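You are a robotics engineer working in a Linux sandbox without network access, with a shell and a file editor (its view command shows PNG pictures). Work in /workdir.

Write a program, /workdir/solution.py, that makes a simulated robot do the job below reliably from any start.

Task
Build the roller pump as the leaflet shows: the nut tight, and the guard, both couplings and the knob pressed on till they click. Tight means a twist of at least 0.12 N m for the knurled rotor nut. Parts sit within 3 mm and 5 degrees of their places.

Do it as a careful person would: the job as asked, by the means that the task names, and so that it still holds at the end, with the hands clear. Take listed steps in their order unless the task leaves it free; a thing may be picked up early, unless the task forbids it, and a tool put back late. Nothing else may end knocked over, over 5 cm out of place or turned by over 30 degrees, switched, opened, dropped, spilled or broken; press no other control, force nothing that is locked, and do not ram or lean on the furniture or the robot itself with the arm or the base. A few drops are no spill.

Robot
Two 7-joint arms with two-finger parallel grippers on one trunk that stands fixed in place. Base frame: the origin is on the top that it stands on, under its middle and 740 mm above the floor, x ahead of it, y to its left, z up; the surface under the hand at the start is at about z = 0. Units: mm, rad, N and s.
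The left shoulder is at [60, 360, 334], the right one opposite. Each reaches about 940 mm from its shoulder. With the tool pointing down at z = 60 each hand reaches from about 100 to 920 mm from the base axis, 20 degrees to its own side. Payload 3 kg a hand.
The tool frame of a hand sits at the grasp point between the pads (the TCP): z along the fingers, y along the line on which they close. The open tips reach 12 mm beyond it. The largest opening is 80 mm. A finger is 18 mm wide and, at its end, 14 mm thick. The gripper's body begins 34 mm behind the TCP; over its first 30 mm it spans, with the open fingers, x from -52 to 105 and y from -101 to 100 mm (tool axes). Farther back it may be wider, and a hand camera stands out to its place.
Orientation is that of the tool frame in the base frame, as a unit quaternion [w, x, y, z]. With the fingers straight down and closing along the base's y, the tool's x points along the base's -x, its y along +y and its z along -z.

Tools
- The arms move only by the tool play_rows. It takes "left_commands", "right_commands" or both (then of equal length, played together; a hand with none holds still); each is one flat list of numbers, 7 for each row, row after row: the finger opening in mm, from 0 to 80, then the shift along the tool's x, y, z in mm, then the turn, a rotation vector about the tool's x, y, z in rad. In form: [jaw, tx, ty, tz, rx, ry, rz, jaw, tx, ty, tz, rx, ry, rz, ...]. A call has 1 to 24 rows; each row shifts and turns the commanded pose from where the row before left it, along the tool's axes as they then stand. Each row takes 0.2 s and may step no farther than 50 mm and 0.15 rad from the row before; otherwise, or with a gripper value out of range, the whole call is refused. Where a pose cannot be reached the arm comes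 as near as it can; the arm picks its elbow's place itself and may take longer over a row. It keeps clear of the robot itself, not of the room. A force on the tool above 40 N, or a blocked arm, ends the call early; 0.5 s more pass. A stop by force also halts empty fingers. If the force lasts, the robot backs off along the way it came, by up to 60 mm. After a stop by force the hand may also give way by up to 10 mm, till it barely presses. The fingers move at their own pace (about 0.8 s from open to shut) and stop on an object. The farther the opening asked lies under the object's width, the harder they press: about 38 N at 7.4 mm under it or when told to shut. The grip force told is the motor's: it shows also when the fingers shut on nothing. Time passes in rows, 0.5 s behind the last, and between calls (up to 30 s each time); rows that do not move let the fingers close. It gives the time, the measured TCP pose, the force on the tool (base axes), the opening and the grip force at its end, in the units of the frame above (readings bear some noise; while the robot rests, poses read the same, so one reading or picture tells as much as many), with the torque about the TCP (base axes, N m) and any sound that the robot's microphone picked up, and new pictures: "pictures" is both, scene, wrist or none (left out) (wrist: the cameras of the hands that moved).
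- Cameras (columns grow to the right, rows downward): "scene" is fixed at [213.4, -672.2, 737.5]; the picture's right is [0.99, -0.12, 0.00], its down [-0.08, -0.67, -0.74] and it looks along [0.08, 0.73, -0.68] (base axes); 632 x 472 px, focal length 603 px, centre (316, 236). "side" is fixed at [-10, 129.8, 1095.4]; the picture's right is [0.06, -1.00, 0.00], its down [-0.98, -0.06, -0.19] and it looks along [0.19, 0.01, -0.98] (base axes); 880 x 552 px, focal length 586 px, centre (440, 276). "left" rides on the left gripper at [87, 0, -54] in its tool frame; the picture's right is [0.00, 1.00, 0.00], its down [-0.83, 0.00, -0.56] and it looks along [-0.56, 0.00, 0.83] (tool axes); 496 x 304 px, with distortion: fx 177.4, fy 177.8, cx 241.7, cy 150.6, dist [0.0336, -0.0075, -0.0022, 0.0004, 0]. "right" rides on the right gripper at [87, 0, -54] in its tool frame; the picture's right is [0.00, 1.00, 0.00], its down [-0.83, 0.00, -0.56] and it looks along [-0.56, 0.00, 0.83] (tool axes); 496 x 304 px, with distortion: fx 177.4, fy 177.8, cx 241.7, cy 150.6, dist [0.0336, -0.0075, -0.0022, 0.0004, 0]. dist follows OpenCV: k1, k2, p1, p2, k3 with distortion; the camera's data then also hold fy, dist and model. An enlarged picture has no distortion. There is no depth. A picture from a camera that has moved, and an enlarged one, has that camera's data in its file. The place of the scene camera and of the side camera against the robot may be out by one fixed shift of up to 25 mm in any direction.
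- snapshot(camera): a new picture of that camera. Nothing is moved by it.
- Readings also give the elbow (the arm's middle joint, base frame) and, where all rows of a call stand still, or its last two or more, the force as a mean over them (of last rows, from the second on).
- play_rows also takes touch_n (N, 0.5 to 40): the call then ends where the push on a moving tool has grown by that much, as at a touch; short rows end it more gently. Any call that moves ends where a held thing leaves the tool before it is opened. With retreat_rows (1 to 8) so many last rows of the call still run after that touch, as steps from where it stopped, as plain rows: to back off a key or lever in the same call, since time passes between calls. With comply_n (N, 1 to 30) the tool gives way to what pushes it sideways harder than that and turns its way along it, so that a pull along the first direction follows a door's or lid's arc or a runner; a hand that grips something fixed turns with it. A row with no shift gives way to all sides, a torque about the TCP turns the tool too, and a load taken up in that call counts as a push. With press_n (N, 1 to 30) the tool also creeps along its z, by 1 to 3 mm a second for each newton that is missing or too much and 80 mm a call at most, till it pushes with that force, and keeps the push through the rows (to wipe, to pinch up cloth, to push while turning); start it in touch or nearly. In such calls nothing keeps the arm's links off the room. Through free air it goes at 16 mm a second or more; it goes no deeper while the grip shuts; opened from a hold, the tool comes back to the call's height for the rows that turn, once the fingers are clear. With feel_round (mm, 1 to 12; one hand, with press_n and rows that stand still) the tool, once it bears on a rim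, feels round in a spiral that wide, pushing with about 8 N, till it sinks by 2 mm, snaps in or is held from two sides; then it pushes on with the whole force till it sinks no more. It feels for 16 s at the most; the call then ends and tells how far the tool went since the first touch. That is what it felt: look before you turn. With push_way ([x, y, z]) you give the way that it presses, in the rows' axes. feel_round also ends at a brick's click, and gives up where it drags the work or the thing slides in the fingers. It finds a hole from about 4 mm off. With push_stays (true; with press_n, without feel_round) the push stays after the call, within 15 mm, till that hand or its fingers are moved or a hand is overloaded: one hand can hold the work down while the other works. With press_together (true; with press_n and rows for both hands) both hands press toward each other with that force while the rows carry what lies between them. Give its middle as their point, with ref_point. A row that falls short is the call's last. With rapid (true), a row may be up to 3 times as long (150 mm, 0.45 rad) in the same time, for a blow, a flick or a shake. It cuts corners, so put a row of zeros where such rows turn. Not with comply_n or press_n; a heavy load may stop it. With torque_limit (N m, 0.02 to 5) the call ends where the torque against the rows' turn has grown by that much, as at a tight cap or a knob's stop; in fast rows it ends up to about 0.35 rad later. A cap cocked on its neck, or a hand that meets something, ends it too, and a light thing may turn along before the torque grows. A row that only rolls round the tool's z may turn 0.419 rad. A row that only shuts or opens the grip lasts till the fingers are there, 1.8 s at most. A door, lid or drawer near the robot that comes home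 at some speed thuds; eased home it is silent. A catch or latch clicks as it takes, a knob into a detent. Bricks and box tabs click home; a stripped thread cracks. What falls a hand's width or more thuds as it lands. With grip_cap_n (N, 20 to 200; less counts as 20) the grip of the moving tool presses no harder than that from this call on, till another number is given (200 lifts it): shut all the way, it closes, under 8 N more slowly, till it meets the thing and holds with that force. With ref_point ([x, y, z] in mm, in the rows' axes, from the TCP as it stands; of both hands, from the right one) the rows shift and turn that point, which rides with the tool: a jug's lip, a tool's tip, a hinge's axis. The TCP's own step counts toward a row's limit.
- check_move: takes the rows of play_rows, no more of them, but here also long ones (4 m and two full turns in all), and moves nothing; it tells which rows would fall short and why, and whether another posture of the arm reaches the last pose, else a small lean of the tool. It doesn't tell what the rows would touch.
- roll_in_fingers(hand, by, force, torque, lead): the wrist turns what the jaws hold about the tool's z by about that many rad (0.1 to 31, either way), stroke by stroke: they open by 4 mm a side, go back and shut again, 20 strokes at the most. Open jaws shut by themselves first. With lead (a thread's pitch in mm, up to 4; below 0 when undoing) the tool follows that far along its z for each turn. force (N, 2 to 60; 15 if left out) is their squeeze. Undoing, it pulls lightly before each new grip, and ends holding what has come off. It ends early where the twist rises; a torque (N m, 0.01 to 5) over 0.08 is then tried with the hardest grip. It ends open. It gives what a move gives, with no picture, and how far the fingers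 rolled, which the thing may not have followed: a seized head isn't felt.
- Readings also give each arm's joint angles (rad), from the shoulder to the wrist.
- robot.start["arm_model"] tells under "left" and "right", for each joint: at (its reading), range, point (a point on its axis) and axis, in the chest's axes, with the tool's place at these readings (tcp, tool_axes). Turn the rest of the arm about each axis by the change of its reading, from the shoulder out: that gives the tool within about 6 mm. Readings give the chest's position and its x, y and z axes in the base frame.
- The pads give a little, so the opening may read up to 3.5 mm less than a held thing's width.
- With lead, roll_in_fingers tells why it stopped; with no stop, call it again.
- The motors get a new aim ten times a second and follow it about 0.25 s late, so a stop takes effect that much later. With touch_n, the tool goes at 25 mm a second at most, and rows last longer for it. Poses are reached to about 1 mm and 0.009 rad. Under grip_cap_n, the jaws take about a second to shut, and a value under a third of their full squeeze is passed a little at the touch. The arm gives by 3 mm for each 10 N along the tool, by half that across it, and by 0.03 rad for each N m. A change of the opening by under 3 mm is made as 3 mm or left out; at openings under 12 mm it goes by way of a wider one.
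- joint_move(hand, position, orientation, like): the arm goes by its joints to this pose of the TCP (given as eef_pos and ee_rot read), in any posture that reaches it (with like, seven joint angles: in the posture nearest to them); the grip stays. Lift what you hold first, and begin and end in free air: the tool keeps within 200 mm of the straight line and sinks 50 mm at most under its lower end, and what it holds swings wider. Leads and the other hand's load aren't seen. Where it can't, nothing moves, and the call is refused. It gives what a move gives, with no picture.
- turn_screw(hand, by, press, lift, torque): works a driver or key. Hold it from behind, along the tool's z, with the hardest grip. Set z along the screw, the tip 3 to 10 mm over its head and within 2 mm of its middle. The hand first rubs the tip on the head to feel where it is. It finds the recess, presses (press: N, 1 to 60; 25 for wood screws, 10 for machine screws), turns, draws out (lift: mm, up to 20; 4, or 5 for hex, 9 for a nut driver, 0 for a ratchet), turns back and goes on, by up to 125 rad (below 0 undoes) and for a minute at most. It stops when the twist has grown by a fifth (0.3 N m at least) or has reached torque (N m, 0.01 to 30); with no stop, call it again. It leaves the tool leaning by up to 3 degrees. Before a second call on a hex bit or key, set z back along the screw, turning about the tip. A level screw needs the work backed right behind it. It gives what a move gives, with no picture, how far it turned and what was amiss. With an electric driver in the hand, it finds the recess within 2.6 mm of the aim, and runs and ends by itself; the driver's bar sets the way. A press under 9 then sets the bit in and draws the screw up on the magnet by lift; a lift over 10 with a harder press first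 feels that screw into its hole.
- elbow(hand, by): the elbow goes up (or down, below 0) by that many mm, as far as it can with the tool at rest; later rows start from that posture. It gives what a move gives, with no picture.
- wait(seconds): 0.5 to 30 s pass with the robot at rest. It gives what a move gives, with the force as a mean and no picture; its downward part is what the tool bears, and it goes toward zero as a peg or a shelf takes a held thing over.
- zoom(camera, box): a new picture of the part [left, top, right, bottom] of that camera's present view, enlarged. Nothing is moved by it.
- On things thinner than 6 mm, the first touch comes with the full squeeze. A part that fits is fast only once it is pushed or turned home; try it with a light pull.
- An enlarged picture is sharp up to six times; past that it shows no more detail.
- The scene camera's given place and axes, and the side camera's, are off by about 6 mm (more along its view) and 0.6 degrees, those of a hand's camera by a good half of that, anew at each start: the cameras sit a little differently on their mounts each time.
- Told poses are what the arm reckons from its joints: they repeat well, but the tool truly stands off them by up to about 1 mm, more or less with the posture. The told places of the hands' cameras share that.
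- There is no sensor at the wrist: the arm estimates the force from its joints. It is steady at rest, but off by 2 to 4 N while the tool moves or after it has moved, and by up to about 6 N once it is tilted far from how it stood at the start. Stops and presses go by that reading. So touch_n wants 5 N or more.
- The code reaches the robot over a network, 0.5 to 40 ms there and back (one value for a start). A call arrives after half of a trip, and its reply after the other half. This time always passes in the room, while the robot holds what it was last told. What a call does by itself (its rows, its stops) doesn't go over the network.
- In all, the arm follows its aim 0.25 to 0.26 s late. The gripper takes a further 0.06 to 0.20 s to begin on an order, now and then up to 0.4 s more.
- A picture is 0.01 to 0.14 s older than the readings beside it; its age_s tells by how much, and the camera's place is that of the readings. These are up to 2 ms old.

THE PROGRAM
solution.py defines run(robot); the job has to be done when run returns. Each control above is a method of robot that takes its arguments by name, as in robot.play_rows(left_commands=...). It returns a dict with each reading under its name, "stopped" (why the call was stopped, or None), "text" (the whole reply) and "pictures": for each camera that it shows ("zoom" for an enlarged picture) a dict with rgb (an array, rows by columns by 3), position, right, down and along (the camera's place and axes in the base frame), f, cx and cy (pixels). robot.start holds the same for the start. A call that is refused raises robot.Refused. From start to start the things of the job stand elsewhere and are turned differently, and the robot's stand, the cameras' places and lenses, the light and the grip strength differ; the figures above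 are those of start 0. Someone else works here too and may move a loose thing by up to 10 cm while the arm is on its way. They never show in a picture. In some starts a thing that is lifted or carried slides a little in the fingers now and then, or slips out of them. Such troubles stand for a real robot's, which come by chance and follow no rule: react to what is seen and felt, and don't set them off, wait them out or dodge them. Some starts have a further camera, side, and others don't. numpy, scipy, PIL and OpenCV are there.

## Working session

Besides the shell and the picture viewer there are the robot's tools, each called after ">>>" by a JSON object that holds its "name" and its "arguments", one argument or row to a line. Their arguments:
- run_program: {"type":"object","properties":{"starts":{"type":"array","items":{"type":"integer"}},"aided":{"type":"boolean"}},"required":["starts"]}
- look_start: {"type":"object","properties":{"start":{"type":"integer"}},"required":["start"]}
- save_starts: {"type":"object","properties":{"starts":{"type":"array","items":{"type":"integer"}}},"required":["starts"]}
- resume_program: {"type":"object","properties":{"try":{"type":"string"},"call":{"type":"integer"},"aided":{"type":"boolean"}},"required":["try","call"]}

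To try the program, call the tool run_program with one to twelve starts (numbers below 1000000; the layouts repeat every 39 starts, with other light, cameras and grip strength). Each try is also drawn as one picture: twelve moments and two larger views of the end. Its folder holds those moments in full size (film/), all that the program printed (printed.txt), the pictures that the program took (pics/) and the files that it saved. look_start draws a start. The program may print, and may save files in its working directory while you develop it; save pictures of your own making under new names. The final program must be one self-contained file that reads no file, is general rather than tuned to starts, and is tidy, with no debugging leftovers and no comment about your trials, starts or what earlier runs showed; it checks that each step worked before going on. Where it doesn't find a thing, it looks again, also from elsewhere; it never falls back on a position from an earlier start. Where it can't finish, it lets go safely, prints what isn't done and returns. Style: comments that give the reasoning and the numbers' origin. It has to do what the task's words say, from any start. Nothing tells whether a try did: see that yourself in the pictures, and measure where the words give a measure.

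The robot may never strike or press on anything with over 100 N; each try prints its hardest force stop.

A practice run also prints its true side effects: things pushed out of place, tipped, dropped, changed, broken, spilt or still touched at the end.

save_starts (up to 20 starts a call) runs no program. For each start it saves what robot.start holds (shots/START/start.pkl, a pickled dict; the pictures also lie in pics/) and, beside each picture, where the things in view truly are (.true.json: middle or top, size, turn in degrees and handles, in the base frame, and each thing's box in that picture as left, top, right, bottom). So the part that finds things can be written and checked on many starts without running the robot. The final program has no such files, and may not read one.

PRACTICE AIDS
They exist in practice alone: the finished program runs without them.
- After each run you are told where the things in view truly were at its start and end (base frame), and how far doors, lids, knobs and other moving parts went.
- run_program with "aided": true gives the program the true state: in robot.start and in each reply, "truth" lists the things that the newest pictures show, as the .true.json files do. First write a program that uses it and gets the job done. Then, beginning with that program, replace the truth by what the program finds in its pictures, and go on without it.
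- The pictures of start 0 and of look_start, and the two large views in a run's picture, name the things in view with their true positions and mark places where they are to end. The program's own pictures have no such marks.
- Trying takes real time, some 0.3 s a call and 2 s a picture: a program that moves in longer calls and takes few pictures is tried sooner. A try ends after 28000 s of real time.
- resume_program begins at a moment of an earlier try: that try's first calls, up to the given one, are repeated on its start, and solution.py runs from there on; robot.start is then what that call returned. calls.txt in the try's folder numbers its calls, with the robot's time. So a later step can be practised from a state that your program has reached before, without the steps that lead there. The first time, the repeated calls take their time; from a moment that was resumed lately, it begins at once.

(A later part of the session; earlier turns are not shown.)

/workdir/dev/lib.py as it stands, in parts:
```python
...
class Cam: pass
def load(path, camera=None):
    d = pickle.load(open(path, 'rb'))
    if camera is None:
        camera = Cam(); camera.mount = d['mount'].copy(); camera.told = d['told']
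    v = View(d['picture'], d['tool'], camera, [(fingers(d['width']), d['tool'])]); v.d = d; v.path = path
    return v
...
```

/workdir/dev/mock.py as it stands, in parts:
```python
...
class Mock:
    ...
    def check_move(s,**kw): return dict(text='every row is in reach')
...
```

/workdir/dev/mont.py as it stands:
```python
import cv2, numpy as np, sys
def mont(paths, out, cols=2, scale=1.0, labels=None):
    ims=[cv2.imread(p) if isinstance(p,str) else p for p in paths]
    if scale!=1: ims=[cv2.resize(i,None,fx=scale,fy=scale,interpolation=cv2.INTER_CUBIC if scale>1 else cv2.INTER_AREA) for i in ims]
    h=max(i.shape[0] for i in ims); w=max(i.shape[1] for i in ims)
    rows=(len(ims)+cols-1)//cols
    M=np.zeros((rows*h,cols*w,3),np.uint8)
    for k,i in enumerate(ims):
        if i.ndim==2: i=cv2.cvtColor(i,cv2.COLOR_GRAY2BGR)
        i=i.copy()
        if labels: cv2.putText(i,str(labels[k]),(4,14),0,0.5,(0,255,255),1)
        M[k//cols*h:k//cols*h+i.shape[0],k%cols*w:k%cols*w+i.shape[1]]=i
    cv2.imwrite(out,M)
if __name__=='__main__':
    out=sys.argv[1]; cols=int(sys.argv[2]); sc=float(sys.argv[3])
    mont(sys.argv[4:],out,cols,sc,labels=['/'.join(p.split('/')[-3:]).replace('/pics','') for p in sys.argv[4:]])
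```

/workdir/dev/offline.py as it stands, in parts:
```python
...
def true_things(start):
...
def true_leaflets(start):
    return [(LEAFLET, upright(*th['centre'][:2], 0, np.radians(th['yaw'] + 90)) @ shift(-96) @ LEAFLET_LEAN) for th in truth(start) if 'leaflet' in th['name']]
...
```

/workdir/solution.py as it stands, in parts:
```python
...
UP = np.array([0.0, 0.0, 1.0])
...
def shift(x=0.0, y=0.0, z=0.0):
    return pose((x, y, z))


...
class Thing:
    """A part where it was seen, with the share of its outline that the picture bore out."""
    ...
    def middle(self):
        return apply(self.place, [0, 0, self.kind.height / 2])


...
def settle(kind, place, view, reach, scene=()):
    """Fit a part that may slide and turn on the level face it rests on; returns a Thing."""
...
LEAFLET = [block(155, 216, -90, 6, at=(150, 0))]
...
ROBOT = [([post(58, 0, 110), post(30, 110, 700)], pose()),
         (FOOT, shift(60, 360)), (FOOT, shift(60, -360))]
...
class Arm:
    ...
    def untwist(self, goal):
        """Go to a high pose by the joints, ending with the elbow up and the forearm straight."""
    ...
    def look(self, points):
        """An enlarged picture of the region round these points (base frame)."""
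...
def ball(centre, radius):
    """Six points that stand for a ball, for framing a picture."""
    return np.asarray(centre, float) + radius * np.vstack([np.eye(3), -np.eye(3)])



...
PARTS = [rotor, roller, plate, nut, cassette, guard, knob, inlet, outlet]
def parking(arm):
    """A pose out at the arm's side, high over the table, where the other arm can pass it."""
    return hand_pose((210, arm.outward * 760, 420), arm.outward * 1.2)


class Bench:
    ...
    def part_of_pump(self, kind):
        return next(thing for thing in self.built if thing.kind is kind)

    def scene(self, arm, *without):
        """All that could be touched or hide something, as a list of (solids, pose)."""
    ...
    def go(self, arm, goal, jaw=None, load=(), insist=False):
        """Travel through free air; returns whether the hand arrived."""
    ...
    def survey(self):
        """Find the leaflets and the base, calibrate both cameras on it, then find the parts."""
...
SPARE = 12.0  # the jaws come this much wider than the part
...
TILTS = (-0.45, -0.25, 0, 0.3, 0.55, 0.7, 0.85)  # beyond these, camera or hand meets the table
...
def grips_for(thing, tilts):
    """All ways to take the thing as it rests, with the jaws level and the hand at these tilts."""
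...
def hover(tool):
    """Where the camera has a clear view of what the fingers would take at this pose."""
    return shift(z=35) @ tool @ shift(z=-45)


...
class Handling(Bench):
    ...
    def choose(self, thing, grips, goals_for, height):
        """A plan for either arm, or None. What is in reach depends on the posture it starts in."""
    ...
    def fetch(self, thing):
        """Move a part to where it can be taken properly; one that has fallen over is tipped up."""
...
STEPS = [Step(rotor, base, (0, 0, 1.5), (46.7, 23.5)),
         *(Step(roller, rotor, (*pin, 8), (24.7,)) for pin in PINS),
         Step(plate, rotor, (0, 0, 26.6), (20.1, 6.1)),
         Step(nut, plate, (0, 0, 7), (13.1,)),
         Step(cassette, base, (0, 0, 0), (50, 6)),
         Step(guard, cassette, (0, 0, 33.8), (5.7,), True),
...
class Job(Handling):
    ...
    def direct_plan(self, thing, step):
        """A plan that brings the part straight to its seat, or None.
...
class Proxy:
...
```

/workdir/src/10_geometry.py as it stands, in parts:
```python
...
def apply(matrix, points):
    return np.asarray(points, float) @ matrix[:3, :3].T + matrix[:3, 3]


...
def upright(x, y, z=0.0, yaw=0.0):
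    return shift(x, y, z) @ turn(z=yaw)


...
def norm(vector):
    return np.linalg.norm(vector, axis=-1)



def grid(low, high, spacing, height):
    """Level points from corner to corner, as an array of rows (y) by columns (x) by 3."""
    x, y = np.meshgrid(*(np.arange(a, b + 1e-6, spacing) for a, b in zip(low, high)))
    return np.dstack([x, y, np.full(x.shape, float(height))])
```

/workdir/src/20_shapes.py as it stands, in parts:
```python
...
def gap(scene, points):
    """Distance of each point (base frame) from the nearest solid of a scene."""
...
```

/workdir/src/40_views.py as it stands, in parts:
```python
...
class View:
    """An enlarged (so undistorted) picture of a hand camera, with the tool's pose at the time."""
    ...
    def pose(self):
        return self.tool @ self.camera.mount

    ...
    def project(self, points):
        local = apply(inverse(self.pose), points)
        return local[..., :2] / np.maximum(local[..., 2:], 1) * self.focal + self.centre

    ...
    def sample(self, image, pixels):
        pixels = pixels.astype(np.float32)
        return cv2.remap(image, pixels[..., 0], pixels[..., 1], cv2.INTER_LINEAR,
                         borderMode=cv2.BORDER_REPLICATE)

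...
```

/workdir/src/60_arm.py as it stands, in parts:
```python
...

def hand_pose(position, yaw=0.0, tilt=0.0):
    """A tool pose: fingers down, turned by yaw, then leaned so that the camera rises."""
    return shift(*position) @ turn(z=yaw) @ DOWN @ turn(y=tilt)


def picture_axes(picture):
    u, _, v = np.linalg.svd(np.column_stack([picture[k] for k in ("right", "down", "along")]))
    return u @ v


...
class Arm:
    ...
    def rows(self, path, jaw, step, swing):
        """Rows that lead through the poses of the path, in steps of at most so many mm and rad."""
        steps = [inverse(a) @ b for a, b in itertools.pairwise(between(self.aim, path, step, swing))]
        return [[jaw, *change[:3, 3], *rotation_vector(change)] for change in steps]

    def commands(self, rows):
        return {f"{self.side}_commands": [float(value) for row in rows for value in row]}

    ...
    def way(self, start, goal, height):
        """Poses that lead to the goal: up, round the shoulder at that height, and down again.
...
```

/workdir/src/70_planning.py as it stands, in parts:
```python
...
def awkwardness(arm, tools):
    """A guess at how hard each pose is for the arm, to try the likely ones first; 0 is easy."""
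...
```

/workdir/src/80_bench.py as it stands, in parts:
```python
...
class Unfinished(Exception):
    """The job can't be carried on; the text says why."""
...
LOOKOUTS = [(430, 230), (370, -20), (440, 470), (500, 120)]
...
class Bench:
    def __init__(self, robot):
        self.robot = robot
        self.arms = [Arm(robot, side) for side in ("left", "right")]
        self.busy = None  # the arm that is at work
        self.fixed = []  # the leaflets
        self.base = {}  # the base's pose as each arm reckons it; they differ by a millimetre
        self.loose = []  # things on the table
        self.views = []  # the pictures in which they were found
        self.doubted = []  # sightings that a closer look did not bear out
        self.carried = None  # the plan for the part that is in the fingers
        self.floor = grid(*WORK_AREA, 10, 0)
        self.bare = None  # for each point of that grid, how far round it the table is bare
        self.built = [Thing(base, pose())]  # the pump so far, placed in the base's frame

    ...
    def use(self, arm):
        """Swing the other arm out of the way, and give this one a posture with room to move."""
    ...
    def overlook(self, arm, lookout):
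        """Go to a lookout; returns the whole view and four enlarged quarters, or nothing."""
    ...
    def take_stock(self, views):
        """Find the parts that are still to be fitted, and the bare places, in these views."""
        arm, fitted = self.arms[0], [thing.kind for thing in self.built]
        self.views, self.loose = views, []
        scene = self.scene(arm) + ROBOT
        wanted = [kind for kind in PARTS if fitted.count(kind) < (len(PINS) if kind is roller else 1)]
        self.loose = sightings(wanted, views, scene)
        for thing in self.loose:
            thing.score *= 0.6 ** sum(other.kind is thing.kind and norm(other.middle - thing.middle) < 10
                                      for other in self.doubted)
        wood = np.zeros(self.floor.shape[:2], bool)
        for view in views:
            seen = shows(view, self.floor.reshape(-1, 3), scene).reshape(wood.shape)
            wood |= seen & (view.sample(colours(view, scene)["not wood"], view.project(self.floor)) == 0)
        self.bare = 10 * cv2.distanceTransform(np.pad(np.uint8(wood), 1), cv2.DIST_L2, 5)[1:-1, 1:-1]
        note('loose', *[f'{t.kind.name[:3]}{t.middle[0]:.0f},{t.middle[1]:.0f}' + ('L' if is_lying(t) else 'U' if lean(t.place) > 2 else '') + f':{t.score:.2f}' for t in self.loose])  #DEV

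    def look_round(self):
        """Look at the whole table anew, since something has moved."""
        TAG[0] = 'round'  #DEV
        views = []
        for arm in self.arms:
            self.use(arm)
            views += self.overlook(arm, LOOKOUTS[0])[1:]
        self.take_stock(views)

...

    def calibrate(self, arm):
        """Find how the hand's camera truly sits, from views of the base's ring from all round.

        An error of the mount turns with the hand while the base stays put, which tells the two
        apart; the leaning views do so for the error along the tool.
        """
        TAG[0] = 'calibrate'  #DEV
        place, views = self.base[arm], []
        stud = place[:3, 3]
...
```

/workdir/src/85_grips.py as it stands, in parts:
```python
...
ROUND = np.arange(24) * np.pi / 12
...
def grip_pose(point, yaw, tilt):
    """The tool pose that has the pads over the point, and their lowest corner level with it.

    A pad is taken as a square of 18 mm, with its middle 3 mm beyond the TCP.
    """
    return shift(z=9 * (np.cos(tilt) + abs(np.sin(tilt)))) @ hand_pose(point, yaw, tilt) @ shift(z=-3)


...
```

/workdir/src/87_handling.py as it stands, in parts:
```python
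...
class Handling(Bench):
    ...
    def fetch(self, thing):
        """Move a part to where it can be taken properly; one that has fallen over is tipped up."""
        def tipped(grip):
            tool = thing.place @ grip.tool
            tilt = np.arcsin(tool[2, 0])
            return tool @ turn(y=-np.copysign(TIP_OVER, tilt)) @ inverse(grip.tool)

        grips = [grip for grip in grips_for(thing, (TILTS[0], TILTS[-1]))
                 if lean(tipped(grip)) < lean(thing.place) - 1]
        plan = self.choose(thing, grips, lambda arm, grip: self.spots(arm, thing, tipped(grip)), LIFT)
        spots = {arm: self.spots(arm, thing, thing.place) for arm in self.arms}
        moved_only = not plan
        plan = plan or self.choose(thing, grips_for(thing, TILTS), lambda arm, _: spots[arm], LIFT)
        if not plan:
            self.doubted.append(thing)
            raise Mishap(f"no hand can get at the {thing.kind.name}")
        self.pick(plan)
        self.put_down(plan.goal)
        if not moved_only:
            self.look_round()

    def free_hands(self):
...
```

```bash
cd /workdir && python3 - <<'E'
def sub(f,a,b,n=1):
    s=open(f).read(); assert s.count(a)>=1,(f,a); open(f,'w').write(s.replace(a,b,n))
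f='src/80_bench.py'
s=open(f).read()
a=s.index('    def look_round(self):'); b=s.index('    def calibrate(')
s=s[:a]+'''    def doubts(self, thing):
        """How often this sighting has already come to nothing."""
        return sum(other.kind is thing.kind and norm(other.middle - thing.middle) < 10
                   for other in self.doubted)

    def seek(self, kind):
        """The likeliest loose part of a kind. While there is none or a doubtful one, look again."""
        def best():
            return max((thing for thing in self.loose if thing.kind is kind),
                       key=lambda thing: thing.score * 0.5 ** self.doubts(thing), default=None)

        views = []
        for lookout in LOOKOUTS:
            if best() and not self.doubts(best()):
                break
            TAG[0] = 'seek'  #DEV
            for arm in self.arms:
                self.use(arm)
                views += self.overlook(arm, lookout)[1:]
            self.take_stock(views)
        if not best():
            raise Unfinished(f"no {kind.name} was found")
        return best()

'''+s[b:]
s=s.replace('''        for thing in self.loose:
            thing.score *= 0.6 ** sum(other.kind is thing.kind and norm(other.middle - thing.middle) < 10
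                                      for other in self.doubted)
''','').replace("self.views, self.loose = views, []","self.loose = []").replace('''        self.views = []  # the pictures in which they were found
''','')
open(f,'w').write(s)
sub('src/87_handling.py','''        if not moved_only:
            self.look_round()
''','''        if not moved_only:
            self.loose = []  # it has fallen the last bit, so it has to be looked for
''')
sub('src/95_job.py','        self.look_round()\n','        self.loose = []  # anything may have moved, so all is looked for again\n')
E
python3 - <<'E'
exec(open('/workdir/dev/offline.py').read())
L={}
for s in range(39):
    th=true_things(s); lf=true_leaflets(s)
    sc=[(t.kind.solids,t.place) for t in th]
    ys=np.arange(-200,150,5); pts=grid((-68,-56),(112,56),12,5).reshape(-1,3)
    g=[gap(sc,apply(upright(275,y,0,-np.pi/2),pts)).min() for y in ys]
    L[s]=([(t.kind.name,t.place.round(3).tolist()) for t in th],[p.round(3).tolist() for _,p in lf],int(ys[np.argmax(g)]))
    if len(th)!=12 or max(g)<8: print(s,len(th),round(max(g)),L[s][2],end=' | ')
print({s:L[s][2] for s in (0,18,37)})
open('/tmp/layouts.py','w').write('LAYOUTS = '+repr(L)+'\n')
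E
```

```text
0 12 -1 75 | 8 12 -1 60 | 15 11 7 -70 | 16 12 0 80 | 17 12 6 40 | 19 12 -1 135 | 25 11 28 -180 | 35 12 -1 -120 | {0: 75, 18: -180, 37: -20}
```

```bash
cd /workdir && cat > dev/mk_layouts.py <<'E'
exec(open('/workdir/dev/offline.py').read())
L={}
for s in range(39):
    st=pickle.load(open(f'/workdir/shots/{s}/start.pkl','rb')); th=true_things(s); lf=true_leaflets(s)
    sc=[(t.kind.solids,t.place) for t in th]; pts=grid((-68,-56),(112,56),12,5).reshape(-1,3); best=(-9,None)
    P=grid((180,-330),(340,250),4,46).reshape(-1,3); merit=np.zeros(len(P))
    ang=np.linspace(0,2*np.pi,24,endpoint=False); ring=lambda r,z: np.column_stack([r*np.cos(ang),r*np.sin(ang),np.full(24,z)])
    for name in ('scene','side'):
        if name not in st['pictures']: continue
        pic=st['pictures'][name]; c=Cam(); c.mount=pose(); v=View(pic,pose(pic['position'],picture_axes(pic)),c)
        f=lambda r,z: v.sample(v.lab[...,0],v.project(P[:,None]+ring(r,z)))
        m=np.median(np.minimum(f(32,0),f(50,0))-f(40,3),1); k=m.argmax()
        if m[k]>best[0]: best=(m[k],P[k],name)
    g=gap(sc,apply(upright(*best[1][:2],0,-np.pi/2),pts)).min()
    L[s]=([(t.kind.name,t.place.round(3).tolist()) for t in th],[p.round(3).tolist() for _,p in lf],best[1][:2].tolist())
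    print(s,best[1][:2].astype(int),round(best[0]),best[2][:2],round(g),end=' | ')
open('/workdir/dev/layouts.py','w').write('LAYOUTS = '+repr(L)+'\n')
E
python3 dev/mk_layouts.py
```

```text
0 [240  46] 45 sc 8 | 1 [ 272 -110] 50 sc 12 | 2 [276 -94] 48 sc 7 | 3 [272 -18] 52 si 11 | 4 [268  86] 34 sc 43 | 5 [ 292 -126] 42 si 39 | 6 [272 -34] 39 sc 27 | 7 [268 -14] 55 sc 31 | 8 [180 -54] 24 sc 4 | 9 [ 272 -106] 36 sc 21 | 10 [228 106] 34 sc 25 | 11 [272 -42] 44 sc 56 | 12 [280 -42] 37 sc 25 | 13 [272  66] 36 sc 38 | 14 [280 -46] 45 sc 25 | 15 [212 -54] 34 si 23 | 16 [232  50] 41 sc -3 | 17 [224  34] 43 si 49 | 18 [260 -22] 48 sc 15 | 19 [228  10] 44 sc 18 | 20 [276 174] 32 sc 22 | 21 [292  66] 49 sc 27 | 22 [260  94] 30 sc 44 | 23 [300 -14] 47 sc 12 | 24 [220 -10] 34 si 14 | 25 [ 284 -230] 37 sc 19 | 26 [304 -26] 36 sc 33 | 27 [288  26] 40 sc 5 | 28 [272 -18] 33 si 7 | 29 [ 280 -146] 49 sc 5 | 30 [268 -62] 45 sc -3 | 31 [280  14] 36 sc 29 | 32 [288 -18] 43 sc -3 | 33 [288  66] 43 si 31 | 34 [252 -18] 36 sc 32 | 35 [200  26] 45 sc 2 | 36 [268 -22] 43 sc 16 | 37 [264 -46] 45 sc 3 | 38 [304 -30] 36 sc 3 | 
```

```bash
cd /workdir && cat > dev/x_plans.py <<'E'
def plan_layouts(job, which):
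    for arm in job.arms: arm.untwist(parking(arm))
    job.use = lambda arm: None; Arm.untwist = lambda *a: None
    kinds = {k.name: k for k in PARTS}; global note
    real, last = note, []
    note = lambda *a: last.append(a)
    P = job.floor.reshape(-1, 3)
    job.bare = np.minimum(gap(ROBOT, P + 4 * UP), 300).reshape(job.floor.shape[:2])
    class Done(Exception): pass
    for s in which:
        things, leaflets, (x, y) = LAYOUTS[s]
        job.loose = [Thing(kinds[n], np.array(p)) for n, p in things]; job.fixed = [(LEAFLET, np.array(p)) for p in leaflets]
        job.base = {a: upright(x, y, 46, -np.pi / 2) for a in job.arms}; job.built = [Thing(base, pose())]; line = []
        for step in STEPS:
            cands = [t for t in job.loose if t.kind is step.kind]
            if cands:
                thing = cands[0]; t0 = time.time(); where = f'{step.kind.name[:3]}({thing.middle[0]:.0f},{thing.middle[1]:.0f})'
                if not job.direct_plan(thing, step):
                    def pick(plan): raise Done(plan)
                    job.pick = pick
                    try: job.fetch(thing)
                    except Done as d:
                        p = d.args[0]; tilt = np.arcsin((thing.place @ p.grip.tool)[2, 0])
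                        line.append(f'{where} fetch {p.arm.side[0]} w{p.grip.width:.0f} t{tilt:.2f} c{p.cost:.0f} k{last[-1][2]}')
                    except Mishap: line.append(f'{where} FAIL {last[-1][1]}')
                job.loose.remove(thing)
            job.built.append(Thing(step.kind, job.part_of_pump(step.host).place @ shift(*step.seat)))
        real(s, '; '.join(line))
def run(robot):
    job = Job(Proxy(robot))
    if STATE.get('hover', True):
        job.survey()
        for thing in sorted(job.loose, key=lambda t: t.middle[1]):
            plan = job.choose(thing, grips_for(thing, TILTS[1:4]), lambda arm, grip: (np.array([shift(z=80) @ thing.place]), 0), 20)
            if plan and job.go(plan.arm, hover(thing.place @ plan.grip.tool), jaw=plan.grip.width + SPARE):
                TAG[0] = 'cand ' + thing.kind.name; STATE['place'] = thing.place
                view = plan.arm.look(ball(thing.middle, thing.kind.radius + 16))
                note('cand', thing.kind.name, thing.middle, thing.score, settle(thing.kind, thing.place, view, 6, job.scene(plan.arm, thing)).score)
    plan_layouts(job, range(39))
E
python3 dev/build.py dev dev/layouts.py dev/x_plans.py && cat > /tmp/t.py <<'E'
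import runpy,sys,os,tempfile; sys.path.insert(0,'/workdir/dev')
from mock import Mock
g=runpy.run_path('/workdir/solution.py'); os.chdir(tempfile.mkdtemp())
job=g['Job'](g['Proxy'](Mock(18))); g['plan_layouts'](job,[5,8,4]); print(open('log.txt').read())
E
time python3 /tmp/t.py
```

```text
[4s v0] 5 kno(465,-372) fetch r w26 t0.00 c2 k0; out(175,-362) fetch l w17 t-0.45 c9 k0; inl(398,-207) fetch r w17 t0.00 c3 k0
[7s v0] 8 gua(202,-531) fetch r w36 t0.70 c4 k0
[10s v0] 4 inl(455,-26) FAIL [[], []]

real	0m10.853s
user	0m10.877s
sys	0m0.048s
```

>>> {"name": "run_program", "arguments": {
  "starts": [18]
}}

```text
start 18: the program ran to its end; ended at 477 s after 2449 calls; force stops 0; side effects: none; picture: runs/026_start18/film.png
truly, at the start (base frame, mm): pump rotor middle [339.0, 247.0, 16.0], turned 129.0 degrees; nylon roller middle [330.0, 126.0, 9.0], turned 169.0 degrees; nylon roller middle [141.0, -31.0, 9.0], turned -136.0 degrees; nylon roller middle [439.0, 300.0, 9.0], turned -150.0 degrees; nylon roller middle [180.0, -91.0, 9.0], turned -159.0 degrees; rotor plate middle [399.0, 137.0, 4.0], turned -29.0 degrees; hose cassette middle [404.0, -25.0, 25.0], turned 98.0 degrees; knurled rotor nut middle [258.0, 129.0, 7.0], turned 86.0 degrees; rotor guard middle [405.0, -203.0, 12.0], turned -116.0 degrees; inlet coupling middle [469.0, -307.0, 9.0], turned -7.0 degrees; outlet coupling middle [512.0, -369.0, 9.0], turned 110.0 degrees; speed knob middle [354.0, -378.0, 9.0], turned -11.0 degrees; pump leaflet middle [615.0, -46.0, 133.0], turned -89.0 degrees; thumb nut middle [360.0, 455.0, 9.0], turned 90.0 degrees; thumb nut middle [360.0, 520.0, 9.0], turned 90.0 degrees; reading knob middle [435.0, 540.0, 9.0], turned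 90.0 degrees
truly, at the end (base frame, mm): pump rotor middle [339.0, 247.0, 16.0], turned 129.0 degrees; nylon roller middle [330.0, 126.0, 9.0], turned 169.0 degrees; nylon roller middle [141.0, -31.0, 9.0], turned -136.0 degrees; nylon roller middle [439.0, 300.0, 9.0], turned -150.0 degrees; nylon roller middle [180.0, -91.0, 9.0], turned -159.0 degrees; rotor plate middle [399.0, 137.0, 4.0], turned -29.0 degrees; hose cassette middle [392.0, -87.0, 25.0], turned 103.0 degrees; knurled rotor nut middle [258.0, 129.0, 7.0], turned 86.0 degrees; rotor guard middle [405.0, -203.0, 12.0], turned -116.0 degrees; inlet coupling middle [469.0, -307.0, 9.0], turned -7.0 degrees; outlet coupling middle [512.0, -369.0, 9.0], turned 110.0 degrees; speed knob middle [354.0, -378.0, 9.0], turned -11.0 degrees; pond sample flask middle [190.0, -805.0, 9.0], turned -86.0 degrees; meter chassis middle [275.0, 750.0, 32.0], turned -90.0 degrees; filtered sample flask middle [290.0, -805.0, 9.0], turned -95.0 degrees; meter cover middle [405.0, 750.0, 23.0], turned -90.0 degrees
```

```bash
cd /workdir && grep -v 'plan\|untwist\|calibr' runs/026_start18/log.txt | sed 's/^\[[0-9]*s //; s/np.float64//g' | cut -c1-300 | grep -v '\] [0-9]* $'
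```

```text
v22] loose kno353,-379:1.00 pla397,136:1.00 nut256,128:0.98 rol140,-33:0.91 rol179,-93:0.90 cas405,-39:0.89 rol329,125:0.87 rol438,299:0.83 gua405,-204:0.76 nut279,476:0.69 rot338,247:0.57 out512,-371L:0.53 rol433,537:0.50 inl470,-309L:0.44
v23] cand knob [ 353.23 -379.3     8.75] 1.00 0.86
v24] cand outlet coupling [ 512.12 -371.22    8.45] 0.53 0.75
v25] cand inlet coupling [ 469.55 -308.86    8.45] 0.44 0.73
v26] cand guard [ 404.76 -204.19   11.7 ] 0.76 0.99
v26]     #82 play_rows [266.6, -45.2, 126.9] left hand out of reach, approached as far as the arm can: row 4 (row 4: joint 1 at its end (1 is at the shoulder); short by 16.0 mm and 0.052 rad)
v26]     #83 play_rows [265.0, -45.6, 126.0] left hand out of reach, approached as far as the arm can: row 1 (row 1: joint 1 at its end (1 is at the shoulder); short by 37.0 mm and 0.122 rad)
v27] cand cassette [404.88 -38.57  24.4 ] 0.89 0.10
v28] cand roller [139.87 -33.25   9.  ] 0.91 0.84
v29] cand roller [328.64 124.62   9.  ] 0.87 0.72
v30] cand nut [256.26 127.84   7.  ] 0.98 0.83
v31] cand plate [397.49 136.31   4.  ] 1.00 1.00
v32] cand rotor [338.11 246.55  16.35] 0.57 0.87
v33] cand roller [437.67 299.27   9.  ] 0.83 0.88
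v34] cand nut [279.08 475.55   7.  ] 0.69 0.23
v35] cand roller [432.95 537.42   9.  ] 0.50 0.25
v35] 0 pla(193,341) fetch l w48 t0.85 c5 k0; out(304,-74) FAIL [[], []]; inl(140,176) fetch l w17 t0.55 c5 k0
v35] 1 kno(247,-335) fetch l w26 t-0.25 c2 k0; inl(385,-18) fetch l w17 t0.00 c1 k0
v35] 2 kno(327,-468) fetch r w26 t0.30 c3 k0; inl(202,-272) FAIL [[], []]
v35] 3 pla(200,285) fetch r w48 t-0.25 c3 k0; gua(247,-422) fetch r w36 t0.70 c4 k0; inl(343,15) FAIL [[], []]
v35] 4 rol(146,272) FAIL [[6.7, 6.7, 6.7], [6.0, 6.0, 6.0]]; inl(455,-26) FAIL [[], []]
v35] 5 gua(270,-345) fetch l w36 t-0.25 c3 k0; kno(465,-372) fetch r w26 t0.00 c2 k0; out(175,-362) FAIL [[7.8, 7.8, 8.0], [10.0, 10.0, 10.0]]; inl(398,-207) fetch l w17 t0.00 c2 k0
v35] 6 rot(225,383) fetch l w48 t0.70 c5 k0
v35] 7 inl(461,95) fetch l w17 t0.00 c1 k0
v35] 8 nut(11,256) FAIL [[7.9, 7.9, 7.9], [6.2, 6.2, 6.3]]; gua(202,-531) fetch r w36 t0.70 c4 k0; kno(40,-229) fetch l w26 t-0.45 c5 k12; inl(321,-387) fetch r w17 t0.55 c3 k0
v35] 9 gua(175,-456) fetch r w36 t0.85 c5 k0; kno(303,-531) fetch r w26 t0.30 c3 k0; out(180,-271) FAIL [[10.4, 10.7, 11.2], []]
v35] 10 rol(153,242) fetch r w20 t-0.25 c5 k0; pla(189,416) fetch l w48 t0.85 c4 k0; out(323,87) FAIL [[], []]
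v35] 14 inl(258,-222) FAIL [[], []]
v35] 15 pla(152,240) fetch l w48 t0.85 c4 k0; gua(289,-368) fetch r w36 t0.55 c4 k0; out(107,2) FAIL [[9.9, 9.9, 9.9], [11.9, 12.0, 12.4]]; inl(232,-198) FAIL [[], []]
v35] 16 kno(302,-56) fetch l w26 t-0.25 c2 k0; inl(191,-56) FAIL [[], []]
v35] 17 out(401,-143) fetch l w17 t-0.45 c4 k0
v35] 19 rol(26,207) fetch r w20 t-0.25 c3 k1; pla(192,282) fetch l w48 t0.85 c4 k0; inl(406,91) FAIL [[], []]
v35] 20 rol(95,197) fetch r w20 t-0.25 c3 k0; pla(191,371) FAIL [[], [10.0, 10.0, 10.1]]; inl(193,250) FAIL [[], []]
v35] 21 rol(153,266) fetch r w20 t-0.45 c4 k0
v35] 23 rol(94,200) fetch r w20 t-0.25 c5 k1; gua(210,-314) fetch l w36 t-0.25 c3 k0; out(245,-149) FAIL [[], []]
v35] 24 rol(236,82) FAIL [[], []]; nut(194,330) fetch r w24 t-0.45 c4 k0
v35] 25 rol(391,-466) fetch r w20 t0.00 c2 k0; gua(219,-437) fetch r w36 t0.85 c4 k0; kno(345,-468) fetch r w26 t0.30 c3 k0; inl(431,-163) fetch l w17 t0.00 c2 k0
v35] 26 rol(212,348) fetch l w20 t0.85 c3 k0
v35] 27 inl(328,-102) FAIL [[], []]
v35] 28 gua(296,-375) fetch r w36 t0.55 c4 k0; inl(211,89) fetch r w17 t-0.45 c4 k0
v35] 29 kno(267,-427) fetch r w26 t0.70 c3 k0
v35] 30 rol(328,-155) FAIL [[], []]; rol(242,-173) FAIL [[], []]; rol(185,311) fetch r w20 t-0.45 c4 k0; gua(218,-266) fetch r w36 t0.85 c4 k0
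v35] 31 rol(153,238) fetch r w20 t-0.25 c3 k0; inl(446,117) fetch l w17 t-0.45 c3 k0
v35] 32 gua(272,-326) fetch l w36 t-0.25 c3 k0; out(344,46) FAIL [[], []]; inl(469,-178) FAIL [[], []]
v35] 33 rol(196,344) fetch r w20 t0.85 c8 k39; rol(302,418) fetch l w20 t0.55 c2 k0; out(260,-114) FAIL [[], []]
v35] 34 out(351,-72) fetch l w17 t0.00 c2 k0; inl(259,-277) fetch l w17 t-0.25 c2 k0
v35] 37 out(210,-173) FAIL [[11.1, 12.0, 12.2], [15.3, 15.3, 15.3]]
v35] 38 rol(369,-103) FAIL [[], []]; rol(112,207) fetch r w20 t-0.25 c3 k0
```

```bash
cd /workdir
cat > dev/x_hard.py <<'E'
def run(robot):
    job = Job(robot)
    for arm in job.arms: arm.untwist(parking(arm))
    def text(arm, path, jaw):
        try: return robot.check_move(**arm.commands(arm.rows(path, jaw, 1000, 3)))['text']
        except robot.Refused as e: return 'fall short refused'
    import collections
    for x, y in [(146, 272), (11, 256), (175, -362), (107, 2), (191, 371)]:
        for arm in job.arms:
            why = collections.Counter(); lines = []
            for tilt in (-0.45, -0.25, 0, 0.3, 0.55, 0.7, 0.85):
                line = ''
                for yaw in ROUND:
                    take = grip_pose((x, y, 3), yaw, tilt); cost = awkwardness(arm, [take])[0]
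                    if cost > 30: line += ' '; continue
                    path = arm.way(arm.aim, hover(take), 0) + [shift(z=35) @ take, take]
                    t = text(arm, path, 34)
                    if 'fall short' not in t: line += '#' if cost < 14 else 'X'; continue
                    t2 = text(arm, [take], 34)
                    ok = 'fall short' not in t2 or 'no clear posture' not in t2 and 'no posture' not in t2
                    line += 'o' if ok else '.'
                    if ok: why[_re.sub(r'[-\d.]+', '', t)[:170]] += 1
                if line.strip(' .'): lines.append(f'{tilt:5.2f} |{line}|')
            note(x, y, arm.side, '\n' + '\n'.join(lines), why.most_common(1))
E
python3 dev/build.py dev dev/x_hard.py
```

```text
(no output)
```

>>> {"name": "run_program", "arguments": {
  "starts": [37]
}}

```text
start 37: the program ran to its end; ended at 67 s after 1882 calls; force stops 0; side effects: none; picture: runs/027_start37/film.png
truly, at the start (base frame, mm): pump rotor middle [345.0, 226.0, 16.0], turned -54.0 degrees; nylon roller middle [457.0, 356.0, 9.0], turned -153.0 degrees; nylon roller middle [412.0, 54.0, 9.0], turned -72.0 degrees; nylon roller middle [458.0, 288.0, 9.0], turned -22.0 degrees; nylon roller middle [219.0, 104.0, 9.0], turned -53.0 degrees; rotor plate middle [305.0, 313.0, 4.0], turned 113.0 degrees; hose cassette middle [421.0, -52.0, 25.0], turned -93.0 degrees; knurled rotor nut middle [336.0, 89.0, 7.0], turned 106.0 degrees; rotor guard middle [396.0, -255.0, 12.0], turned -8.0 degrees; inlet coupling middle [352.0, -404.0, 9.0], turned -34.0 degrees; outlet coupling middle [210.0, -173.0, 9.0], turned -134.0 degrees; speed knob middle [440.0, -154.0, 9.0], turned -120.0 degrees; pump leaflet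 middle [598.0, 28.0, 133.0], turned -93.0 degrees; thumb nut middle [360.0, 455.0, 9.0], turned 90.0 degrees; reading knob middle [435.0, 540.0, 9.0], turned 90.0 degrees; thumb nut middle [360.0, 520.0, 9.0], turned 90.0 degrees
truly, at the end (base frame, mm): pump rotor middle [345.0, 226.0, 16.0], turned -54.0 degrees; nylon roller middle [457.0, 356.0, 9.0], turned -153.0 degrees; nylon roller middle [412.0, 54.0, 9.0], turned -72.0 degrees; nylon roller middle [458.0, 288.0, 9.0], turned -22.0 degrees; rotor plate middle [305.0, 313.0, 4.0], turned 113.0 degrees; hose cassette middle [421.0, -52.0, 25.0], turned -93.0 degrees; knurled rotor nut middle [336.0, 89.0, 7.0], turned 106.0 degrees; inlet coupling middle [352.0, -404.0, 9.0], turned -34.0 degrees; pond sample flask middle [190.0, -805.0, 9.0], turned -86.0 degrees; meter chassis middle [275.0, 750.0, 32.0], turned -90.0 degrees; filtered sample flask middle [290.0, -805.0, 9.0], turned -95.0 degrees; meter cover middle [405.0, 750.0, 23.0], turned -90.0 degrees; optics block middle [286.0, 920.0, 10.0], turned -90.0 degrees
```

```bash
cd /workdir && cat runs/027_start37/log.txt | sed 's/^\[[0-9]*s v0\]//' | cut -c1-220
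```

```text
 146 272 left 
 []
 146 272 right 
 []
 11 256 left 
 []
 11 256 right 
 []
 175 -362 left 
 []
 175 -362 right 
 []
 107 2 left 
-0.45 |........#########.......|
-0.25 |........#########.......|
 0.00 |..#o.....#######.....##.|
 0.30 |####o...............####|
 0.55 |#####...............####|
 0.70 |#####...............####|
 0.85 |####o...............####| [("left hand would fall short: row ,  (row : the arm would meet the robot's body; short by  mm and  rad; another posture of the arm reaches the last pose)", 1)]
 107 2 right 
-0.45 |........#########.......|
-0.25 |...#....#########.......|
 0.00 |..##.....#######.....o#.|
 0.30 |#####...............o###|
 0.55 |#####...............####|
 0.70 |#####...............####|
 0.85 |#####...............o###| [("right hand would fall short: row ,  (row : the arm would meet the robot's body; short by  mm and  rad; another posture of the arm reaches the last pose)", 1)]
 191 371 left 
 0.85 |###o..             ...o#| [("left hand would fall short: row  (row : the arm would meet the robot's body; short by  mm and  rad; another posture of the arm reaches the last pose)", 1)]
 191 371 right 
-0.45 |..........o###.      ...|
 0.85 |#          ...........o#| [("right hand would fall short: row ,  (row : the arm would meet the robot's body; short by  mm and  rad; another posture of the arm reaches the last pose)", 2)]
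```

```bash
cd /workdir && cat dev/x_reach.py; cat runs/013_start15/printed.txt runs/014_start15/printed.txt | cut -c1-200 | head -70
```

```text
def run(robot):
    arms = {s: Arm(robot, s) for s in ('left', 'right')}
    park = {s: hand_pose((210, g * 760, 420), g * 1.2) for s, g in (('left', 1), ('right', -1))}
    for s, a in arms.items(): a.move(*a.way_to(park[s], 400))
    out = open('reach.txt', 'w')
    spots = [(11,256),(26,207),(40,-229),(68,-205),(193,341),(189,416),(247,-335),(175,-456),(202,-531),(210,-314),(225,383),(152,240)]
    for s, g in (('left', 1), ('right', -1)):
        a = arms[s]
        a.move(*a.way_to(hand_pose((400, g * 200, 200)), 300))
        for x, y in spots:
            line = ''
            b = np.arctan2(y - 360 * np.sign(y), x - 60)
            for tilt in (-0.45, 0.45, 0.85):
              for d in np.radians([-80, -40, 0, 40, 80]):
                goal = hand_pose((x, y, 15), b + d + np.pi * (tilt < 0), tilt)
                t = robot.check_move(**a.commands(a.rows(a.way_to(goal, 100), 40, 1000, 3)))['text']
                line += '#' if 'fall short' not in t else '.' if 'no clear posture' in t or 'no posture' in t else 'o'
                print(s, x, y, f'{tilt}/{np.degrees(d):.0f}', t, file=open('texts.txt', 'a'))
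              line += ' '
            print(s, x, y, line, file=out, flush=True)
        a.move(*a.way_to(park[s], 400))
```

```bash
cd /workdir && f=$(ls runs/*/reach.txt | tail -1); echo $f; cat $f; grep ' 11 256' $(dirname $f)/texts.txt | cut -c1-230 | head -30 | sed 's/hand would fall short//; s/the arm would meet the robot.s body/BODY/; s/no clear posture reaches the last pose from here/NOPOST/' | awk 'NR%2'; python3 - <<'E'
import pickle,numpy as np
np.set_printoptions(precision=3,suppress=True,linewidth=200)
st=pickle.load(open('/workdir/shots/8/start.pkl','rb'))
m=st['arm_model']['left']
for k,v in m.items(): print(k,np.array(v).tolist())
E
```

```text
runs/014_start15/reach.txt
left 11 256 ..... ..... ..... 
left 26 207 ...o. ..... ...#. 
left 40 -229 ..#.. ..... .o... 
left 68 -205 .###. .#... .##.. 
left 193 341 ..oo. ..... .o#o. 
left 189 416 .ooo. ..... .o##. 
left 247 -335 .###. .###. ..##. 
left 175 -456 ..... ..... ..... 
left 202 -531 ..... ..... ..... 
left 210 -314 .###. ...o. ..##. 
left 225 383 .ooo. .o.o. .###. 
left 152 240 .ooo. ..... .###. 
right 11 256 ..... ..... ..... 
right 26 207 ..##. ..... ...#. 
right 40 -229 ..... ..... .o... 
right 68 -205 .o.o. .o... .##o. 
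right 193 341 ..#.. ..... .o#.. 
right 189 416 .o... ..... .o... 
right 247 -335 .o#o. .##o. ####. 
right 175 -456 .ooo. ...o. .###. 
right 202 -531 o###o ##### ##### 
right 210 -314 .ooo. ...o. .###. 
right 225 383 .##.. .#... .#... 
right 152 240 .###. ..... .###. 
left 11 256 -0.45/-80 left : row 2, 3, 4, 5 (row 2: joint 2, 4 at its end (1 is at the shoulder); short by 71.0 mm and 0.07 rad; NOPOST)
left 11 256 -0.45/0 left : row 2, 3, 4, 5 (row 2: joint 2, 4 at its end (1 is at the shoulder); short by 59.0 mm and 0.576 rad; NOPOST)
left 11 256 -0.45/80 left : row 2, 3, 4, 5 (row 2: joint 2, 4 at its end (1 is at the shoulder); short by 84.0 mm and 0.611 rad; NOPOST)
left 11 256 0.45/-40 left : row 3, 4, 5 (row 3: joint 2, 4 at its end (1 is at the shoulder); short by 29.0 mm and 0.175 rad; NOPOST)
left 11 256 0.45/40 left : row 3, 4, 5 (row 3: joint 2, 4 at its end (1 is at the shoulder); short by 35.0 mm and 0.105 rad; NOPOST)
left 11 256 0.85/-80 left : row 4, 5 (row 4: joint 2, 4 at its end (1 is at the shoulder); short by 63.0 mm and 0.593 rad; NOPOST)
left 11 256 0.85/0 left : row 4, 5 (row 4: BODY; short by 29.0 mm and 0.175 rad; NOPOST)
left 11 256 0.85/80 left : row 4, 5 (row 4: BODY; short by 76.0 mm and 0.227 rad; NOPOST)
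right 11 256 -0.45/-40 right : row 3, 4 (row 3: BODY; short by 162.0 mm and 0.14 rad; NOPOST)
right 11 256 -0.45/40 right : row 3, 4 (row 3: BODY; short by 39.0 mm and 0.105 rad; NOPOST)
right 11 256 0.45/-80 right : row 3, 4 (row 3: the arm would meet the other arm; short by 232.0 mm and 0.925 rad; NOPOST)
right 11 256 0.45/0 right : row 3, 4 (row 3: BODY; short by 159.0 mm and 0.925 rad; NOPOST)
right 11 256 0.45/80 right : row 3, 4 (row 3: BODY; short by 94.0 mm and 0.105 rad; NOPOST)
right 11 256 0.85/-40 right : row 2, 3, 4 (row 2: the arm would meet the other arm; short by 42.0 mm and 0.244 rad; NOPOST)
right 11 256 0.85/40 right : row 4, 5 (row 4: BODY; short by 36.0 mm and 0.244 rad; NOPOST)
at [0.34418, 0.06266, 0.0918, 1.88688, -0.00646, 1.19223, 0.43878]
range [[-2.86234, 2.86234], [-1.72788, 1.72788], [-2.86234, 2.86234], [0.10472, 3.03687], [-2.86234, 2.86234], [-0.57596, 3.12414], [-3.64774, 2.07694]]
point [[60.0, 360.0, 0.0], [60.0, 360.0, 0.0], [78.6, 353.3, 315.4], [153.2, 318.5, 310.3], [504.2, 154.7, 245.0], [504.2, 154.7, 245.0], [583.9, 117.4, 138.1]]
axis [[0.0, 0.0, -1.0], [0.3374, 0.9413, 0.0], [-0.0589, 0.0211, -0.998], [0.4222, 0.9065, -0.0057], [-0.8415, 0.3942, 0.3695], [0.4244, 0.9055, 0.0003], [-0.0003, -0.0002, 1.0]]
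slides [False, False, False, False, False, False, False]
tcp [583.9, 117.4, 38.1]
tool_axes [[-1.0, -0.0005, -0.0003], [-0.0005, 1.0, 0.0002], [0.0003, 0.0002, -1.0]]
```

>>> {"name": "look_start", "arguments": {
  "start": 8
}}

```text
clock: 0.0
left_eef_pos: [583.8, 117.6, 372.1]
left_ee_rot: [0.0, -0.001, 1.0, 0.0]
left_force: [0.0, 0.0, 0.0]
left_moment: [0.0, 0.0, 0.0]
left_gripper_width: 80.0
left_finger_force: 0.2
left_joint angles: [0.344, 0.063, 0.093, 1.887, -0.007, 1.192, 0.438]
left_elbow: [153.0, 319.1, 644.0]
right_eef_pos: [458.0, -426.3, 366.0]
right_ee_rot: [0.0, 0.0, 1.0, 0.0]
right_force: [0.0, 0.0, 0.0]
right_moment: [0.0, 0.0, 0.0]
right_gripper_width: 80.0
right_finger_force: 0.1
right_joint angles: [-0.157, -0.469, -0.007, 2.457, -0.003, 1.154, -0.162]
right_elbow: [-8.0, -350.0, 653.2]
chest position: [-0.0, -0.1, 334.0]
chest axes: [[1.0, 0.0004, 0.0], [-0.0004, 1.0, 0.0], [0.0, 0.0, 1.0]]
pictures: runs/028_start8/pics/000_scene.png, runs/028_start8/pics/000_right.png, runs/028_start8/pics/000_left.png, runs/028_start8/pics/000_side.png
```

```bash
cd /workdir && python3 dev/mont.py /tmp/a.png 2 1 runs/028_start8/pics/000_scene.png runs/028_start8/pics/000_side.png
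```

```text
(no output)
```

View /tmp/a.png

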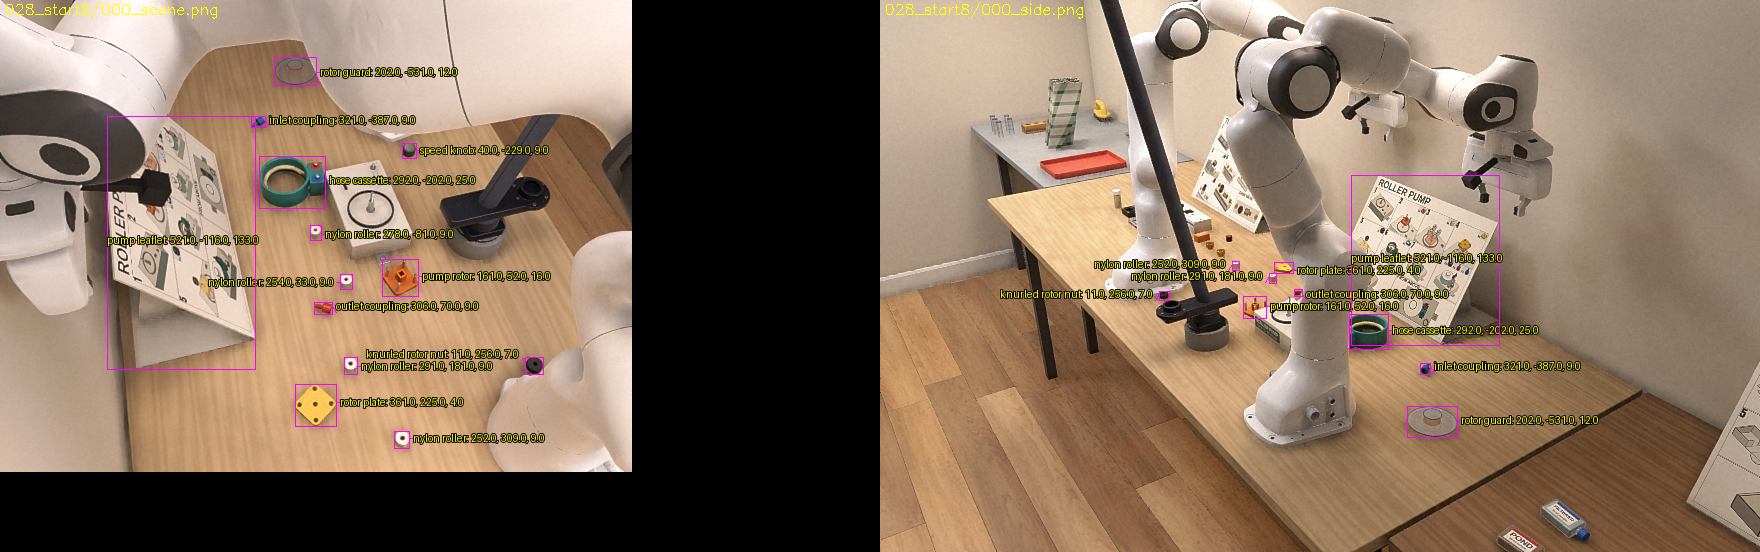

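```bash
cd /workdir && cat > dev/x_hard.py <<'E'
def run(robot):
    job = Job(robot)
    for arm in job.arms: arm.untwist(parking(arm))
    def text(arm, path, jaw):
        try: return robot.check_move(**arm.commands(arm.rows(path, jaw, 1000, 3)))['text']
        except robot.Refused as e: return 'fall short refused no posture'
    for x, y in [(146, 272), (11, 256), (175, -362)]:
        b = np.arctan2(y - 360 * np.sign(y), x - 60)
        for arm in job.arms:
            lines = []
            for tilt in (-0.5, -0.35, 0.7, 0.85, 1.0, 1.15):
                line = ''
                for d in np.radians(np.arange(-75, 76, 15)):
                    res = ' . '
                    for off in (25, 20, 15, 10, 5, 0):
                        take = shift(off * np.cos(b + d), off * np.sin(b + d)) @ grip_pose((x, y, 1.4), b + d + np.pi * (tilt < 0), tilt)
                        t = text(arm, arm.way(arm.aim, hover(take), 0) + [shift(z=35) @ take, take], 30)
                        if 'fall short' not in t: res = f'{off:2d} '
                        elif 'no clear posture' not in t and 'no posture' not in t: res = f'{off:2d}o'
                        else: break
                    line += res + ' '
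                if line.strip(' .'): lines.append(f'{tilt:5.2f} |{line}|')
            note(x, y, arm.side, '\n' + '\n'.join(lines))
E
python3 dev/build.py dev dev/x_hard.py
```

```text
(no output)
```

>>> {"name": "run_program", "arguments": {
  "starts": [8]
}}

```text
start 8: the program ran to its end; ended at 14 s after 929 calls; force stops 0; side effects: none; picture: runs/029_start8/film.png
truly, at the start (base frame, mm): pump rotor middle [161.0, 52.0, 16.0], turned 14.0 degrees; nylon roller middle [254.0, 33.0, 9.0], turned -67.0 degrees; nylon roller middle [278.0, -81.0, 9.0], turned -131.0 degrees; nylon roller middle [252.0, 309.0, 9.0], turned 25.0 degrees; nylon roller middle [291.0, 181.0, 9.0], turned 92.0 degrees; rotor plate middle [361.0, 225.0, 4.0], turned 32.0 degrees; hose cassette middle [292.0, -202.0, 25.0], turned 171.0 degrees; knurled rotor nut middle [11.0, 256.0, 7.0], turned -16.0 degrees; rotor guard middle [202.0, -531.0, 12.0], turned -112.0 degrees; inlet coupling middle [321.0, -387.0, 9.0], turned 27.0 degrees; outlet coupling middle [306.0, 70.0, 9.0], turned -30.0 degrees; speed knob middle [40.0, -229.0, 9.0], turned 152.0 degrees; pump leaflet middle [521.0, -116.0, 133.0], turned -90.0 degrees
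truly, at the end (base frame, mm): pump rotor middle [161.0, 52.0, 16.0], turned 14.0 degrees; nylon roller middle [254.0, 33.0, 9.0], turned -67.0 degrees; nylon roller middle [278.0, -81.0, 9.0], turned -131.0 degrees; nylon roller middle [252.0, 309.0, 9.0], turned 25.0 degrees; nylon roller middle [291.0, 181.0, 9.0], turned 92.0 degrees; rotor plate middle [361.0, 225.0, 4.0], turned 32.0 degrees; hose cassette middle [292.0, -202.0, 25.0], turned 171.0 degrees; knurled rotor nut middle [11.0, 256.0, 7.0], turned -16.0 degrees; rotor guard middle [202.0, -531.0, 12.0], turned -112.0 degrees; inlet coupling middle [321.0, -387.0, 9.0], turned 27.0 degrees; outlet coupling middle [306.0, 70.0, 9.0], turned -30.0 degrees; speed knob middle [40.0, -229.0, 9.0], turned 152.0 degrees; meter cover middle [305.0, 700.0, 23.0], turned -90.0 degrees; meter chassis middle [175.0, 700.0, 32.0], turned -90.0 degrees; filtered sample flask middle [190.0, -855.0, 9.0], turned -95.0 degrees; optics block middle [186.0, 870.0, 10.0], turned -90.0 degrees
```

```bash
cd /workdir && cat runs/029_start8/log.txt | sed 's/^\[[0-9]*s v0\]//' | cut -c1-220
```

```text
 146 272 left 
-0.50 | .   .  15o 15o 10o  5o 10o 15o 15o  .   .  |
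-0.35 | .   .  25o 25o 20o 15o 20o 25o 25o  .   .  |
 0.70 | .   .   .   .  25  25  25   .   .   .   .  |
 0.85 | .  25o 15o 10  10  10  10  10  15o 25o  .  |
 1.00 | .  20o  5o  0o  0   0   0   0o  5o 20o  .  |
 1.15 | .  15o  0o  0o  0   0   0   0o  0o 15o  .  |
 146 272 right 
-0.50 | .   .  15o 15  10   5  10  15  15o  .   .  |
-0.35 | .   .  25  20o 20  15  20  25  25   .   .  |
 0.70 | .   .   .   .  25  25  25   .   .   .   .  |
 0.85 | .   .  10o 10  10  10  10  10  15o 25o  .  |
 1.00 | .   .   .   0o  0   0   0   0o  5o 20o  .  |
 1.15 | .   .   .   0o  0   0   0   0o  0o 15o  .  |
 11 256 left 
-0.50 | .   .   .   .   .   .   .   .  20o  .   .  |
 0.85 | .   .   .   .  25o 10o  .  15  15o  .   .  |
 1.00 | .   .   .   .  20o  5o  .   .  10o  .   .  |
 1.15 | .   .   .   .  15o  0o  .   .   5o 25o  .  |
 11 256 right 
-0.50 | .   .   .   .   .  25o 20  20  20o  .   .  |
-0.35 | .   .   .   .   .   .   .  25   .   .   .  |
 0.85 | .   .   .   .  25o 10o  .  15  15o  .   .  |
 1.00 | .   .   .   .  20o  5o  .   .  10o  .   .  |
 1.15 | .   .   .   .  15o  .   .   .   5o 25o  .  |
 175 -362 left 
-0.50 | .   .   .   .  15o 10o 15o 20  25o  .   .  |
-0.35 | .   .   .   .   .  20o 25o  .   .   .   .  |
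 0.85 | .   .   .   .   .  15  15  20  20o  .   .  |
 1.00 | .   .   .   .   .   .   0o  0o 10o  .   .  |
 1.15 | .   .   .   .   .   .   0o  0o  5o 25o  .  |
 175 -362 right 
-0.50 | .   .  20o 20o 15o 10o 15o 20o 25o  .   .  |
-0.35 | .   .   .  25o 25o 20o 25o  .   .   .   .  |
 0.85 | .  25o 20o 15  15  15  15  20  20o  .   .  |
 1.00 | .  20o  5o  0o  0   0   0o  0o 10o  .   .  |
 1.15 | .  15o  0o  0o  0   0   0o  0o  5o 25o  .  |
```

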